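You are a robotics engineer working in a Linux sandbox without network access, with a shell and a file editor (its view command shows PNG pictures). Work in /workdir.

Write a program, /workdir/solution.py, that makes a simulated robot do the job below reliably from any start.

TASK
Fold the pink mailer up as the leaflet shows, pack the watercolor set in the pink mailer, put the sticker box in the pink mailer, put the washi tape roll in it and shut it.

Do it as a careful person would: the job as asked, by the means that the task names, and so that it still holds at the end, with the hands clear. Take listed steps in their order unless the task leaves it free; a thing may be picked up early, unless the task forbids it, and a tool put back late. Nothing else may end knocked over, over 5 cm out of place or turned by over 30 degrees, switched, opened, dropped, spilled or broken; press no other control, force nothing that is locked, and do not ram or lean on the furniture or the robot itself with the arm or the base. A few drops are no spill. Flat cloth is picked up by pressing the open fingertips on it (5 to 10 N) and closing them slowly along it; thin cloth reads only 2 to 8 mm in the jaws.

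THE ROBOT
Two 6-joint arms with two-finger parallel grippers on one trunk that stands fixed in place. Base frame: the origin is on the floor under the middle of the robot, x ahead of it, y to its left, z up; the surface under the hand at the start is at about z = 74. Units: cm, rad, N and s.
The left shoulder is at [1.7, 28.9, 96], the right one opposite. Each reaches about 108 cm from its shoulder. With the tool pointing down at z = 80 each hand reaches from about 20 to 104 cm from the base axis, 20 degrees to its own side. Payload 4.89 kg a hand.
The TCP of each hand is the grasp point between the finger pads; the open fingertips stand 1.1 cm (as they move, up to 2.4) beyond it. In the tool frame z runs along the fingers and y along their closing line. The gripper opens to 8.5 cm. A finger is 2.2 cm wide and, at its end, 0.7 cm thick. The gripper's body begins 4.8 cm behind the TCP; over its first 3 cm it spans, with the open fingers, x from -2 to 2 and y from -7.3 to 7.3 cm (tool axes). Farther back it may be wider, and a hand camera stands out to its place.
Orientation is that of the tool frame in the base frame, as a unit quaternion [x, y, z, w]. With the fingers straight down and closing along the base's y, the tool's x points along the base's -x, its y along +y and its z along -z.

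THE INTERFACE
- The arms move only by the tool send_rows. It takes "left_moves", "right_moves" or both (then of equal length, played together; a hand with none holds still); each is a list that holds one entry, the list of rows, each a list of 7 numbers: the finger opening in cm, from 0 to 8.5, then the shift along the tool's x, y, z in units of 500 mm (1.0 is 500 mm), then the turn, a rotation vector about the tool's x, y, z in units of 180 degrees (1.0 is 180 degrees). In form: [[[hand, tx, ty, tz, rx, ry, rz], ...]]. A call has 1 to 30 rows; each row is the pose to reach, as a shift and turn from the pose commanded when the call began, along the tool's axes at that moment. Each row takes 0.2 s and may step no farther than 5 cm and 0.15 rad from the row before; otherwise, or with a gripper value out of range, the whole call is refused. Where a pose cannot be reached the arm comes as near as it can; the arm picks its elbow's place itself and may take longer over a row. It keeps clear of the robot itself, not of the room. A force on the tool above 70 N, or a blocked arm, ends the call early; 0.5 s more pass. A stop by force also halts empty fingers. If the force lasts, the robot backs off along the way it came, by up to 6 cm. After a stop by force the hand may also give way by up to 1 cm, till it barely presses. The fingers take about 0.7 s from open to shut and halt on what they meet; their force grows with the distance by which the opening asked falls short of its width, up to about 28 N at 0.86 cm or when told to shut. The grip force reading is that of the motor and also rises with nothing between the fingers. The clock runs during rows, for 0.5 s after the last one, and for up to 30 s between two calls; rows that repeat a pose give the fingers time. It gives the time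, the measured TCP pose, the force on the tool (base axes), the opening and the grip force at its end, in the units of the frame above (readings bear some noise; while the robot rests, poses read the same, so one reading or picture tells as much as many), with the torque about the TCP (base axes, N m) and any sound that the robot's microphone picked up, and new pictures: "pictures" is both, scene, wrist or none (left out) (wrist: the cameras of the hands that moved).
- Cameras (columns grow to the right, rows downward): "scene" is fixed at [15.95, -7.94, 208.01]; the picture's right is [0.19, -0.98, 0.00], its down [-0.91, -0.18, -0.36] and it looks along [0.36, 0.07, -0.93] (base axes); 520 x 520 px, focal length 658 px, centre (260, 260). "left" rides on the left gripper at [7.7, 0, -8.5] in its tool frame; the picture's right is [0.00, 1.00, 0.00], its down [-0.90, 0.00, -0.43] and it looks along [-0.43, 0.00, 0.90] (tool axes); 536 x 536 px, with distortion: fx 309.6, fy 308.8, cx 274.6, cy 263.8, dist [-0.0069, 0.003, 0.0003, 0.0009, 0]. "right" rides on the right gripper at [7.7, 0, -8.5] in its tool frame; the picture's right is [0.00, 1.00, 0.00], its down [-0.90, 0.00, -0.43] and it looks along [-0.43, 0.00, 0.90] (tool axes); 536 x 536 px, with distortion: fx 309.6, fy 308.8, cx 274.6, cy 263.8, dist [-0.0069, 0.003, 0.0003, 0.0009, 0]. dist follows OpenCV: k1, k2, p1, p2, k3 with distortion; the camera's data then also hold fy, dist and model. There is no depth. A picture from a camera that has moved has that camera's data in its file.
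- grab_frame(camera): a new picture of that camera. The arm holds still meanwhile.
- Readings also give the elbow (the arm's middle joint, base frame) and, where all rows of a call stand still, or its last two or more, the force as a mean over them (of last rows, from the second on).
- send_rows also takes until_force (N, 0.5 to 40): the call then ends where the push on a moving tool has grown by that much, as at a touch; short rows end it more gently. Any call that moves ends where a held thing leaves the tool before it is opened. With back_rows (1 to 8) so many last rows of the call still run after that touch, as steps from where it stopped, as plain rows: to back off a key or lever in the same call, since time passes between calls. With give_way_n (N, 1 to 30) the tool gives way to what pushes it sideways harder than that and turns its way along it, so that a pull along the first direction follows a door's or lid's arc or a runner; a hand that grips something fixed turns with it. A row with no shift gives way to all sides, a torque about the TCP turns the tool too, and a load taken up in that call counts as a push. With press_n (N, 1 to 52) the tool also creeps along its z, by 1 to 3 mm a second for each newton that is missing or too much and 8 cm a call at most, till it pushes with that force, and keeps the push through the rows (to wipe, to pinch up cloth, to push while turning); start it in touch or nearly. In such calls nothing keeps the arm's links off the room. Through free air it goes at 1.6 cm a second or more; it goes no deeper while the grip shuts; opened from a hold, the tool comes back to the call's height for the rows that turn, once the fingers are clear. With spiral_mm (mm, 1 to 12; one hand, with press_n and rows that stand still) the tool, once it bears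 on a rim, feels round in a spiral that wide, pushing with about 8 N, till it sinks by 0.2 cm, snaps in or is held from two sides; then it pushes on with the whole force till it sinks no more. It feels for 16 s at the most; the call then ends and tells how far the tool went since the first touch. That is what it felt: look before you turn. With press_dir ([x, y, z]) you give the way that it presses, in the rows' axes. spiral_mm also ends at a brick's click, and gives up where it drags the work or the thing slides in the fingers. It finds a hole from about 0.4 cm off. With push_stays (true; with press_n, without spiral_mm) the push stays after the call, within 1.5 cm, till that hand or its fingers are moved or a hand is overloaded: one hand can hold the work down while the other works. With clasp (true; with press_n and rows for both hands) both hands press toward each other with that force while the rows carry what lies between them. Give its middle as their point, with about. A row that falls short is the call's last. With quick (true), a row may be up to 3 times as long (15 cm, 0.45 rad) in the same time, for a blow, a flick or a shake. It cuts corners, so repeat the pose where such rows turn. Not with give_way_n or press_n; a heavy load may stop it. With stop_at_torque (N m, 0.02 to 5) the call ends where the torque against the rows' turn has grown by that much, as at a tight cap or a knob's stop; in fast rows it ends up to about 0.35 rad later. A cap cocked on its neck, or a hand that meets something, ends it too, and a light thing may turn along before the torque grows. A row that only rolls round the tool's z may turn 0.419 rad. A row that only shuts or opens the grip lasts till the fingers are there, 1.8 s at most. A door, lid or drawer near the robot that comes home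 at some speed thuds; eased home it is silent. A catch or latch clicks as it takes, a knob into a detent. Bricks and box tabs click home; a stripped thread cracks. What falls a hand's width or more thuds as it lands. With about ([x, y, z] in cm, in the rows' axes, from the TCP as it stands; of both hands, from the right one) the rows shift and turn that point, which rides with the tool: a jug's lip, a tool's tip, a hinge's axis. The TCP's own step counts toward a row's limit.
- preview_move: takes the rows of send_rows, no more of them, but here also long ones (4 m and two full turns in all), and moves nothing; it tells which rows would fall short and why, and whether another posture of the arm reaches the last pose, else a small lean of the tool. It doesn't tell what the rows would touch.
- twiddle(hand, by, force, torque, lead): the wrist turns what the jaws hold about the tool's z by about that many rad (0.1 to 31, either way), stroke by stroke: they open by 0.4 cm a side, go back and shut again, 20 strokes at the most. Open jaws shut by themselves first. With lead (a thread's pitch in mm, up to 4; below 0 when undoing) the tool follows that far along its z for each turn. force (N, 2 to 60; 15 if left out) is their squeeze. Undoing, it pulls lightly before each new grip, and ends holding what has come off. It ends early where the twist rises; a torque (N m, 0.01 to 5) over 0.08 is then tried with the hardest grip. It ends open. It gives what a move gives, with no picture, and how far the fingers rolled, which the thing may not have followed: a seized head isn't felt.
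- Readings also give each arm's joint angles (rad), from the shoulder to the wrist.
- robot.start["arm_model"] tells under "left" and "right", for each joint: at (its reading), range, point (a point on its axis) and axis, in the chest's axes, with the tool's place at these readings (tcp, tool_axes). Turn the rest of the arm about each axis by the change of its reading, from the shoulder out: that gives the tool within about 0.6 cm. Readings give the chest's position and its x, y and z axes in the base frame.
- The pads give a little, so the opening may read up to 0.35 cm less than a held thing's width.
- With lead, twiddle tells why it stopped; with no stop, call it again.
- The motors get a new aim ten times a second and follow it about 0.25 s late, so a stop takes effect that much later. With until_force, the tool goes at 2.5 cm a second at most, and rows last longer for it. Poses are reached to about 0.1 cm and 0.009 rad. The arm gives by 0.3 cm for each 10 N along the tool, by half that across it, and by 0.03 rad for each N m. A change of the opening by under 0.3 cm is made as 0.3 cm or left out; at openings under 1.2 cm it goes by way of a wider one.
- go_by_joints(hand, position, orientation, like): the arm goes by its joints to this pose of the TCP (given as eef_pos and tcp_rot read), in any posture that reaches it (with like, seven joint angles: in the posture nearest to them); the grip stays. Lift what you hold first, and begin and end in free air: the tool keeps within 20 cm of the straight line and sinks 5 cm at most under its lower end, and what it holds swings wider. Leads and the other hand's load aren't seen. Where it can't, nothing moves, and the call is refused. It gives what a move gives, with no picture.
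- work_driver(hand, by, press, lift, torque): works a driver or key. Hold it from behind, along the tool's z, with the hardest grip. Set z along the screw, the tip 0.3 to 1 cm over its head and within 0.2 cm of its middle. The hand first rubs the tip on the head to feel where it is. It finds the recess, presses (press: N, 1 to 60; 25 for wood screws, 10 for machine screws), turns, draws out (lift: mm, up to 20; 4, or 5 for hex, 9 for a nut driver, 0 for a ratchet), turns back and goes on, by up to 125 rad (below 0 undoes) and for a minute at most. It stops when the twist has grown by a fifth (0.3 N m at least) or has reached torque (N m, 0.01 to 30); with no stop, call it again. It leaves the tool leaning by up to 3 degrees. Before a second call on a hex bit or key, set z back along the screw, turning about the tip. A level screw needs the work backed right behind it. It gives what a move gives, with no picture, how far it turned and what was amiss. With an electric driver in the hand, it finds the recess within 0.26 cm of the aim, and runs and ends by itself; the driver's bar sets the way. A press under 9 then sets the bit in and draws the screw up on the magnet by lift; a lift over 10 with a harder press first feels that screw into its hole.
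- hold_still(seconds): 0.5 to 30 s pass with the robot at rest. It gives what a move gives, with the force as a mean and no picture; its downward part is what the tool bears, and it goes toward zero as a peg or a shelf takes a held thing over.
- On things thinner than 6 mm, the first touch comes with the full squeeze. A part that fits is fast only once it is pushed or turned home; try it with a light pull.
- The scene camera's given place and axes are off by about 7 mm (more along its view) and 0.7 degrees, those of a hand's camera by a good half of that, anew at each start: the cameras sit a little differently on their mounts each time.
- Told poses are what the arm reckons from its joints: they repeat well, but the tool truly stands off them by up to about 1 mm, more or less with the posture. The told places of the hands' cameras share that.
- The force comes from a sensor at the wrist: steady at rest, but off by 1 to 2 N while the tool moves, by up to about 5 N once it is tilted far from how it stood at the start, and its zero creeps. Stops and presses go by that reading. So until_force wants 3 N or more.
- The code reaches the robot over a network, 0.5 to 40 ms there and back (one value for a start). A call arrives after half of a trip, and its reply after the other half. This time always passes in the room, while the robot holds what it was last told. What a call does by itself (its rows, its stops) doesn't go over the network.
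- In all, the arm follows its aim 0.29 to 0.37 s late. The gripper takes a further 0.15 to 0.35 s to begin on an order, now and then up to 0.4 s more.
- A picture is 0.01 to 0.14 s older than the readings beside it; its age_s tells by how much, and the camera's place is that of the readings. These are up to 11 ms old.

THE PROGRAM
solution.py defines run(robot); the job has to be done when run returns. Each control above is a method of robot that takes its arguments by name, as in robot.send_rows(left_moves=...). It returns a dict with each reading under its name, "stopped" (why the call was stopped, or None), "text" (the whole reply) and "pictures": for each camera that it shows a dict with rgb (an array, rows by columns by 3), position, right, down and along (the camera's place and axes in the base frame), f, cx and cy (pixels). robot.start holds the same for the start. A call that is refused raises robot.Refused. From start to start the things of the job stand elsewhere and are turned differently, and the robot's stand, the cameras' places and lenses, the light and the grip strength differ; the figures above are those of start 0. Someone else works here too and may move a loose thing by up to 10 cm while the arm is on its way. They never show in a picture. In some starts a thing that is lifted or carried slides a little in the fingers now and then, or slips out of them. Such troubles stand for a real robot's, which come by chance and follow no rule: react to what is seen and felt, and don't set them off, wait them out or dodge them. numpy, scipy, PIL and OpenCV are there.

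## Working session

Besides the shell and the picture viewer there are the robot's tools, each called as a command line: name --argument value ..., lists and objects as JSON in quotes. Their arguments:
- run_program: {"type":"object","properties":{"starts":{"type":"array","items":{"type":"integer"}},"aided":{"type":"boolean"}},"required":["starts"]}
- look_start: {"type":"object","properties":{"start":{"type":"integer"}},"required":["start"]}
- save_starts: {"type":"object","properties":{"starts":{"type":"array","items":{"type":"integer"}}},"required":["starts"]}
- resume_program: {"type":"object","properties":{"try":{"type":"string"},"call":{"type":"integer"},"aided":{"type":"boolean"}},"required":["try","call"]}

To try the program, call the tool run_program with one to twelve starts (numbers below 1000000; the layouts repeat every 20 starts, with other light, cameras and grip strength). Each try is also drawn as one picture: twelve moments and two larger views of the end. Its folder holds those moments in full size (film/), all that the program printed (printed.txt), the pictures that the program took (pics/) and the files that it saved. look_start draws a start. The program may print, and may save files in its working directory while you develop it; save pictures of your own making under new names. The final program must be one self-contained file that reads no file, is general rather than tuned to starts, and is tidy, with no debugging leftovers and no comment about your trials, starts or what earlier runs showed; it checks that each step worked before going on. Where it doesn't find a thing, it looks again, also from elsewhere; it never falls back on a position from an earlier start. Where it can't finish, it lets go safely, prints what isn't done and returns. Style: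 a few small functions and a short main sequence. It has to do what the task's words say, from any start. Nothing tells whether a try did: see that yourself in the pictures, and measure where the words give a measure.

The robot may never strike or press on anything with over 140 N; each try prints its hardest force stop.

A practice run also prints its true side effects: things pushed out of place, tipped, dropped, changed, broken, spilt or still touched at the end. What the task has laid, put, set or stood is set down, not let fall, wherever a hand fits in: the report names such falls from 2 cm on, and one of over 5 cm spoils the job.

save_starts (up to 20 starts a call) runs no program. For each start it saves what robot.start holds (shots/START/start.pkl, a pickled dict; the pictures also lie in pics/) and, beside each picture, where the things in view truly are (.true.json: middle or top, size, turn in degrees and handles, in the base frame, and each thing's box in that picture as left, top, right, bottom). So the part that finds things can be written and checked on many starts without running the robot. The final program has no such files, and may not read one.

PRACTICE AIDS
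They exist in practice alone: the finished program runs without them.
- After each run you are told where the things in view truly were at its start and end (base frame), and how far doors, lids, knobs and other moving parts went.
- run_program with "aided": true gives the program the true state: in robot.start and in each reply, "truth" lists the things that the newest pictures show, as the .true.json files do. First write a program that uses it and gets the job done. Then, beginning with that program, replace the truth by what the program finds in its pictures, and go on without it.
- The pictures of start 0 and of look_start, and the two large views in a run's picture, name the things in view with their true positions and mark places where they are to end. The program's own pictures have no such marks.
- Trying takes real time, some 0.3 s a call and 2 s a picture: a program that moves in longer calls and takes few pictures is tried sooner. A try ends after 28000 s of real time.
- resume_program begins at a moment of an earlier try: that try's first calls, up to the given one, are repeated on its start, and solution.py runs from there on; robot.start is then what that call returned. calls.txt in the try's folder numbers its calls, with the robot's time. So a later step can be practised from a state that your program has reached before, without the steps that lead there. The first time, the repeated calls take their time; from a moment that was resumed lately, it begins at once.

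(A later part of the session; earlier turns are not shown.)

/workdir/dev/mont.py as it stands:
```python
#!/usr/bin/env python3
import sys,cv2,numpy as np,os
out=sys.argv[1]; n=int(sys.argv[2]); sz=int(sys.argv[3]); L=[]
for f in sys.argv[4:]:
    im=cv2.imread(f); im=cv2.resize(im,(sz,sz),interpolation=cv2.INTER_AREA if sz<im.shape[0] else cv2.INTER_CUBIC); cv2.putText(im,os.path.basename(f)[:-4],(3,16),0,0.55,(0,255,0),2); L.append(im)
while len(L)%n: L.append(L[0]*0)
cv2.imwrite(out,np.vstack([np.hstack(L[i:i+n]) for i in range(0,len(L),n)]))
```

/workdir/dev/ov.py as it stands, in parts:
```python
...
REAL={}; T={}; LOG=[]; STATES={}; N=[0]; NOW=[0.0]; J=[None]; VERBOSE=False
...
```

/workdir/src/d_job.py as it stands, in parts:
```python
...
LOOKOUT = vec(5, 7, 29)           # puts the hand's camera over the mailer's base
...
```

run_program --starts '[4,28]' --aided true

```text
start 4: the program ran to its end; ended at 666 s after 303 calls; force stops 0; side effects: none; picture: runs/037_start4/film.png
truly, at the start (base frame, cm): pink mailer middle [57.0, -1.8, 74.1], turned -63.0 degrees; watercolor set middle [68.1, 25.9, 74.8], turned -90.0 degrees; pink mailer inside top [57.3, -1.6, 74.3], turned -63.0 degrees; sticker box middle [48.5, -35.1, 74.8], turned 113.0 degrees; washi tape roll middle [47.4, -25.3, 74.8], turned 26.0 degrees; yellow painting t-shirt middle [64.7, -58.0, 76.2], its own corners (two of the hem, then the upper outer ends) [[59.6, -60.3, 74.3], [65.1, -57.4, 74.2], [67.9, -64.2, 74.1], [60.3, -46.5, 74.1]], the middle of its top edge [69.2, -54.5, 74.2], 22% lying open; pink mailer left back ear middle [59.8, 12.0, 74.1], turned to 0.0 degrees (shut 90.0, open 0.0); pink mailer left wall top middle [49.9, 12.2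, 74.1], turned to 0.0 degrees (shut 90.0, open 0.0); pink mailer left outer wall middle [51.5, 9.0, 74.1], turned to -0.0 degrees (shut 90.0, open 0.0); pink mailer left inner wall middle [48.3, 15.4, 74.1], turned to 0.0 degrees (shut 90.0, open 0.0); pink mailer left lid wing middle [68.1, 15.2, 74.1], turned to 0.0 degrees (shut 90.0, open 0.0); pink mailer back wall middle [64.9, 2.3, 74.1], turned to -0.0 degrees (shut 90.0, open 0.0); pink mailer lid middle [72.7, 6.2, 74.1], turned to -0.0 degrees (shut 90.0, open 0.0); pink mailer left front ear middle [44.2, 4.1, 74.1], turned to -0.0 degrees (shut 90.0, open 0.0); pink mailer right inner wall middle [65.7, -18.9, 74.1], turned to 0.0 degrees (shut 90.0, open 0.0); pink mailer tuck flap middle [80.2, 10.0, 74.1], turned to -0.0 degrees (shut 90.0, open 0.0)
truly, at the end (base frame, cm): pink mailer middle [54.4, -2.0, 74.1], turned -90.0 degrees; watercolor set middle [56.9, -2.0, 75.1], turned -90.0 degrees; pink mailer inside top [54.8, -2.0, 74.3], turned -90.0 degrees; pink mailer left wall top middle [54.4, 6.5, 80.7], turned to 88.6 degrees (shut 90.0, open 0.0); pink mailer right wall top middle [54.4, -10.5, 80.7], turned to 89.9 degrees (shut 90.0, open 0.0); pink mailer left outer wall middle [54.4, 6.9, 77.4], turned to 89.6 degrees (shut 90.0, open 0.0); pink mailer right outer wall middle [54.4, -10.8, 77.4], turned to 89.6 degrees (shut 90.0, open 0.0); pink mailer left lid wing middle [54.5, 5.7, 78.0], turned to 90.2 degrees (shut 90.0, open 0.0); pink mailer right lid wing middle [54.5, -9.7, 78.0], turned to 89.9 degrees (shut 90.0, open 0.0); pink mailer left inner wall middle [54.4, 6.2, 77.5], turned to 90.8 degrees (shut 90.0, open 0.0); pink mailer right inner wall middle [54.4, -10.1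, 77.5], turned to 89.4 degrees (shut 90.0, open 0.0); pink mailer lid middle [54.4, -2.0, 80.4], turned to 91.5 degrees (shut 90.0, open 0.0); cup lid middle [56.2, 44.0, 75.1], turned 90.0 degrees; cup lid middle [48.0, 44.0, 75.1], turned 90.0 degrees; pink mailer back wall middle [60.0, -2.0, 77.4], turned to 90.9 degrees (shut 90.0, open 0.0); pink mailer tuck flap middle [49.0, -2.0, 77.3], turned to 88.1 degrees (shut 90.0, open 0.0)
truly, parts that move: pink mailer left back ear turns from 90 (shut) to 0 (open) degrees: 0 at the start, -23.1 to 157.4 on the way, 89.5 at the end; pink mailer left wall top turns from 90 (shut) to 0 (open) degrees: 0 at the start, 0 to 89.9 on the way, 88.6 at the end; pink mailer left outer wall turns from 90 (shut) to 0 (open) degrees: -0 at the start, -0 to 90.4 on the way, 89.6 at the end; pink mailer left inner wall turns from 90 (shut) to 0 (open) degrees: 0 at the start, 0 to 108.3 on the way, 90.8 at the end; pink mailer left lid wing turns from 90 (shut) to 0 (open) degrees: 0 at the start, 0 to 156.6 on the way, 90.2 at the end; pink mailer back wall turns from 90 (shut) to 0 (open) degrees: -0 at the start, -0.7 to 144.8 on the way, 90.9 at the end; pink mailer lid turns from 90 (shut) to 0 (open) degrees: -0 at the start, -38.8 to 91.5 on the way, 91.5 at the end; pink mailer left front ear turns from 90 (shut) to 0 (open) degrees: -0 at the start, -27.9 to 160 on the way, 89.5 at the end
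 16 survey edge 39.74 (-0.00 0.01 -0.1) (-0.07 0.02 0.2) (0.06 0.14 -0.6) (0.06 -0.02 0.0)
    goal y -2 ['washi']
 19 t 36 slide_to_edge: [57.1 -1.9 -63](0.06 -0.08 0.0) mm0 
    load washi (-0.32 -0.03 -0.3) dz 0.14 tilt 0 w 4.32 f 20
 40 t 64 slide_to_edge: [57.0 -1.8 -63](0.03 -0.04 0.0) mm0 
 52 t 84 slide_to_edge: [42.3 -1.9 -90](0.01 -0.08 -0.2) mm0 
 67 t130 fold: [41.7 -1.8 -91](-0.04 0.00 0.0) mm1 bw=81/82 lid=-13/-15 lbe=0/-9
 78 t167 fold: [41.7 -1.9 -91](-0.06 -0.06 0.4) mm5 fw=90/87 lbe=0/-9 lfe=0/-13 rfe=0/-13
 93 t212 fold: [41.8 -1.8 -91](-0.03 -0.04 0.4) mm5 bw=76/76 fw=83/80 lbe=0/-9 lfe=0/-13 rbe=101/92 rfe=111/93
108 t257 fold: [41.8 -1.9 -91](-0.02 0.02 0.4) mm0 bw=74/75 fw=83/80 lbe=98/91 lfe=107/92 rbe=101/92 rfe=111/93
   stop stopped in row 4 (left hand): the held thing left the tool; the commanded pose is now the measured one call 122 roll_over<lock_side
   heard click, click call 126 knead<lock_side
133 t319 fold: [42.5 -1.8 -94](0.29 0.19 -1.0) mm2 low=92/90
   heard click, click call 150 knead<lock_side
157 t380 fold: [43.0 -1.9 -90](0.25 -0.06 0.4) mm0 row=89/90
166 t396 draw_in: [54.4 -1.9 -90](0.56 -0.11 -0.4) mm1 lid=-11/-16
    load water (0.25 0.02 -0.8) dz -0.18 tilt 1 w 7.21 f 20
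    load water (0.25 0.02 0.2) dz -0.29 tilt 0 w 7.21 f 20
192 t434 pack: [54.4 -1.9 -90](0.57 -0.10 -0.5) mm5 lid=-11/-16
    packed water [0.1 2.6 1.1] yaw 0 seen [0. 2.]
    load stick (-0.00 0.07 -0.3) dz -0.21 tilt 0 w 5.97 f 9
    load stick (-0.04 0.06 0.9) dz -0.26 tilt 0 w 5.97 f 10
223 t479 pack: [54.4 -1.9 -90](0.57 -0.12 -0.3) mm6 lid=-11/-16
    packed stick [ 4.5 -2.5  1.1] yaw -2 seen [ 4.5 -3. ]
    load washi (-0.38 0.06 0.2) dz 0.19 tilt 0 w 4.35 f 21
    load washi (-0.51 0.14 -0.2) dz 0.33 tilt 0 w 4.35 f 21
248 t516 pack: [54.4 -1.9 -90](0.55 -0.11 -0.3) mm7 lid=-11/-16
    packed washi [-2.1 -1.9  1.9] yaw -80 seen [-2.3 -2.6]
260 t549 fold: [54.6 -1.9 -89](0.60 -0.13 0.5) mm3 lid=-8/-13 rlw=96/90
272 t583 fold: [54.9 -2.0 -89](0.56 -0.02 1.0) mm3 lid=-8/-13 llw=90/90
286 t626 fold: [54.9 -2.1 -89](0.54 -0.09 0.6) mm3 lid=-16/-21 tf=54/60
   stop stopped in row 4 (right hand): the held thing left the tool; the commanded pose is now the measured one call 291 tuck_in<fold
303 t666 fold: [54.4 -2.1 -90](0.04 -0.07 0.0) mm11 lid=90/92 tf=90/88
end t666 calls 303 real 5468 {'send_rows': 4797, 'grab_frame': 60, 'hold_still': 594}

start 28: the program ran to its end; ended at 674 s after 292 calls; force stops 0; side effects: none; picture: runs/037_start28/film.png
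truly, at the start (base frame, cm): pink mailer middle [74.4, 0.2, 74.1], turned -109.0 degrees; watercolor set middle [72.7, 34.5, 74.8], turned 46.0 degrees; pink mailer inside top [74.8, 0.0, 74.3], turned -109.0 degrees; sticker box middle [89.8, -25.6, 74.8], turned 166.0 degrees; washi tape roll middle [77.1, -23.9, 74.8], turned 180.0 degrees; pink mailer right inner wall middle [68.3, -18.0, 74.1], turned to 0.0 degrees (shut 90.0, open 0.0); pink mailer right wall top middle [69.4, -14.7, 74.1], turned to 0.0 degrees (shut 90.0, open 0.0); pink mailer right back ear middle [79.2, -13.1, 74.1], turned to 0.0 degrees (shut 90.0, open 0.0); pink mailer right outer wall middle [70.5, -11.3, 74.1], turned to -0.0 degrees (shut 90.0, open 0.0); cup lid middle [63.0, 44.0, 75.1], turned 90.0 degrees; cup lid middle [71.2, 44.0, 75.1], turned 90.0 degrees; pink mailer right lid wing middle [87.9, -15.1, 74.1], turned to 0.0 degrees (shut 90.0, open 0.0); cup lid middle [79.4, 44.0, 75.1], turned 90.0 degrees; pink mailer right front ear middle [62.6, -7.4, 74.1], turned to -0.0 degrees (shut 90.0, open 0.0); poaching cup middle [63.0, 52.5, 75.8], turned -90.0 degrees; poaching cup middle [71.2, 52.5, 75.8], turned -90.0 degrees
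truly, at the end (base frame, cm): pink mailer middle [63.6, 2.5, 74.1], turned -89.0 degrees; watercolor set middle [65.5, 2.4, 75.1], turned 91.0 degrees; pink mailer inside top [64.0, 2.5, 74.3], turned -89.0 degrees; sticker box middle [60.6, -2.1, 75.1], turned 89.0 degrees; pink mailer right wall top middle [63.7, -6.1, 80.7], turned to 88.0 degrees (shut 90.0, open 0.0); pink mailer left wall top middle [63.4, 11.0, 80.7], turned to 87.6 degrees (shut 90.0, open 0.0); pink mailer right lid wing middle [63.5, -5.2, 79.0], turned to 90.6 degrees (shut 90.0, open 0.0); pink mailer left lid wing middle [63.2, 10.2, 79.0], turned to 88.9 degrees (shut 90.0, open 0.0); pink mailer right outer wall middle [63.7, -6.4, 77.4], turned to 89.6 degrees (shut 90.0, open 0.0); pink mailer left outer wall middle [63.4, 11.3, 77.4], turned to 89.6 degrees (shut 90.0, open 0.0); pink mailer right inner wall middle [63.7, -5.7, 77.5], turned to 91.3 degrees (shut 90.0, open 0.0); pink mailer left inner wall middle [63.4, 10.6, 77.5], turned to 91.8 degrees (shut 90.0, open 0.0); pink mailer left front ear middle [60.3, 10.9, 77.3], turned to 89.5 degrees (shut 90.0, open 0.0); pink mailer lid middle [63.7, 2.5, 81.4], turned to 81.6 degrees (shut 90.0, open 0.0); pink mailer tuck flap middle [58.3, 2.4, 79.2], turned to 97.1 degrees (shut 90.0, open 0.0); pink mailer back wall middle [69.2, 2.5, 77.4], turned to 90.6 degrees (shut 90.0, open 0.0)
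truly, parts that move: pink mailer right inner wall turns from 90 (shut) to 0 (open) degrees: 0 at the start, 0 to 108.8 on the way, 91.3 at the end; pink mailer right wall top turns from 90 (shut) to 0 (open) degrees: 0 at the start, 0 to 99.1 on the way, 88 at the end; pink mailer right back ear turns from 90 (shut) to 0 (open) degrees: 0 at the start, -15.8 to 157.5 on the way, 89.5 at the end; pink mailer right outer wall turns from 90 (shut) to 0 (open) degrees: -0 at the start, -0 to 90.5 on the way, 89.6 at the end; pink mailer right lid wing turns from 90 (shut) to 0 (open) degrees: 0 at the start, 0 to 156.7 on the way, 90.6 at the end; pink mailer right front ear turns from 90 (shut) to 0 (open) degrees: -0 at the start, -26.8 to 162.7 on the way, 89.5 at the end; pink mailer left inner wall turns from 90 (shut) to 0 (open) degrees: 0 at the start, 0 to 106.8 on the way, 91.8 at the end; pink mailer left wall top turns from 90 (shut) to 0 (open) degrees: 0 at the start, 0 to 88.8 on the way, 87.6 at the end
 16 survey edge 54.79 (0.13 0.03 0.1) (0.20 0.07 -0.2) (0.00 0.16 -0.1) (0.08 0.04 0.0)
    goal y 2 []
 19 t 36 slide_to_edge: [74.5 0.3 -109](0.14 0.10 0.1) mm1 
 31 t 56 slide_to_edge: [57.3 2.0 -90](-0.01 0.09 -0.2) mm0 
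 46 t104 fold: [56.7 2.0 -91](0.03 0.11 -0.3) mm1 bw=81/82 lid=-13/-15 lbe=0/-9
 57 t143 fold: [56.9 2.0 -91](0.11 0.07 0.4) mm7 fw=89/87 lbe=0/-9 lfe=0/-12 rfe=0/-12
 72 t190 fold: [56.9 2.0 -91](0.03 0.10 0.4) mm5 bw=76/77 fw=82/79 lbe=0/-9 lfe=0/-12 rbe=101/91 rfe=114/95
 87 t237 fold: [57.0 2.0 -91](0.00 0.10 0.4) mm0 bw=75/76 fw=83/80 lbe=100/92 lfe=110/94 rbe=101/91 rfe=114/95
   stop stopped in row 6 (left hand): the held thing left the tool; the commanded pose is now the measured one call 102 lock_side<fold
   heard click, click call 105 knead<lock_side
112 t299 fold: [57.7 2.2 -94](0.33 0.22 -0.7) mm0 low=91/90
   heard click, click call 139 knead<lock_side
146 t384 fold: [58.4 2.4 -92](-0.14 0.04 -0.6) mm2 row=89/90
155 t400 draw_in: [63.3 2.6 -89](0.52 0.07 -0.6) mm4 lid=-10/-15
    load water (0.29 -0.16 -1.0) dz -0.42 tilt 0 w 7.20 f 18
    load water (0.78 0.13 0.1) dz -0.68 tilt 0 w 7.20 f 18
183 t441 pack: [63.3 2.6 -89](0.53 0.10 -0.6) mm4 lid=-10/-15
    packed water [0.1 2.1 1.1] yaw 0 seen [0.  1.6]
    load stick (0.17 0.24 -0.2) dz -0.18 tilt 0 w 5.95 f 10
    load stick (0.24 0.00 0.4) dz -0.25 tilt 0 w 5.95 f 10
213 t490 pack: [63.3 2.6 -89](0.54 0.05 -0.6) mm4 lid=-10/-15
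    packed stick [ 4.5 -2.9  1.1] yaw -2 seen [ 4.6 -3.3]
    load washi (-0.10 0.04 -0.1) dz 0.28 tilt 0 w 4.24 f 17
    load washi (-0.06 0.11 0.4) dz 0.25 tilt 0 w 4.24 f 18
238 t526 pack: [63.4 2.6 -89](0.56 0.07 -0.7) mm7 lid=-10/-15
    packed washi [-2.2 -2.3  2. ] yaw 79 seen [-2.3 -2.9]
250 t559 fold: [63.7 2.6 -88](0.59 0.03 0.9) mm3 lid=-8/-12 rlw=95/91
262 t593 fold: [64.1 2.6 -88](0.51 0.01 -0.3) mm3 lid=-8/-12 llw=89/88
276 t636 fold: [64.1 2.5 -89](0.63 0.04 -0.1) mm3 lid=-16/-20 tf=53/59
292 t674 fold: [63.6 2.5 -90](0.04 0.02 -0.6) mm11 lid=90/82 tf=90/97
end t674 calls 292 real 5619 {'send_rows': 4962, 'grab_frame': 51, 'hold_still': 590}
```

```bash
cd /workdir; ls runs | tail -4
python3 dev/mont.py v/m.png 2 800 runs/037_start4/film.png runs/037_start28/film.png; ls runs/037_start28/pics | grep png | tr '\n' ' '
```

```text
035_start4
036_start4
037_start28
037_start4
000_left.png 000_right.png 000_scene.png 003_left.png 006_left.png 009_left.png 013_right.png 015_right.png 018_right.png 020_scene.png 022_right.png 027_left.png 028_right.png 038_right.png 059_right.png 074_right.png 093_right.png 112_right.png 141_right.png 180_right.png 190_right.png 194_left.png 196_left.png 198_left.png 204_left.png 209_left.png 219_right.png 224_right.png 226_right.png 232_right.png 236_right.png 251_right.png 256_right.png 258_right.png 264_right.png 268_right.png 278_right.png 291_right.png 304_right.png 319_right.png 336_right.png 
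```

View /workdir/runs/037_start28/film.png

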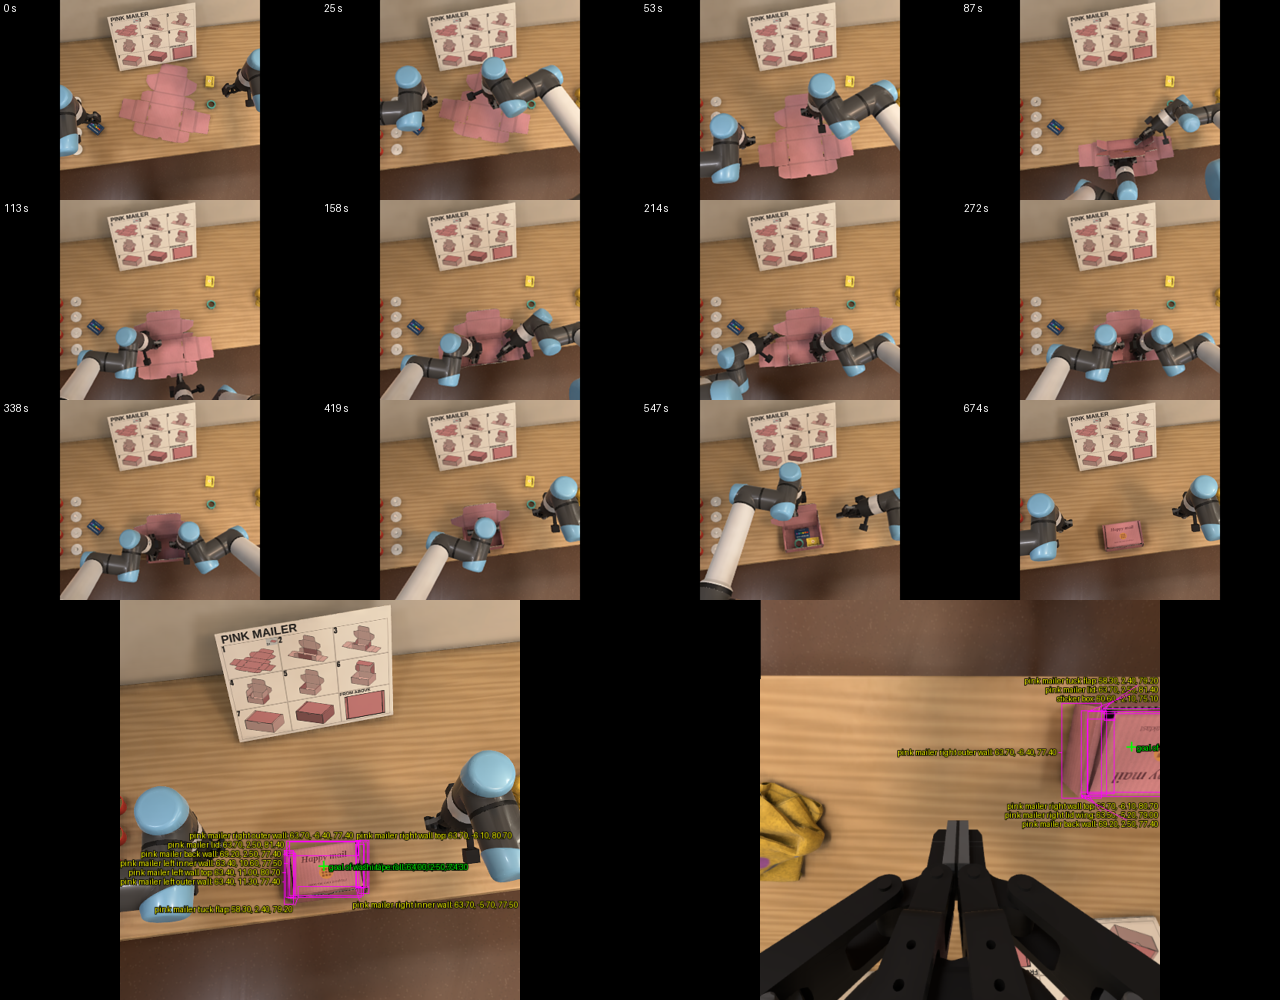

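```bash
cd /workdir; python3 dev/mont.py v/m.png 4 400 $(for n in 190 198 209 219 236 251 258 268 278 304 319 336; do ls runs/037_start28/pics/${n}_*.png; done)
```

```text
(no output)
```

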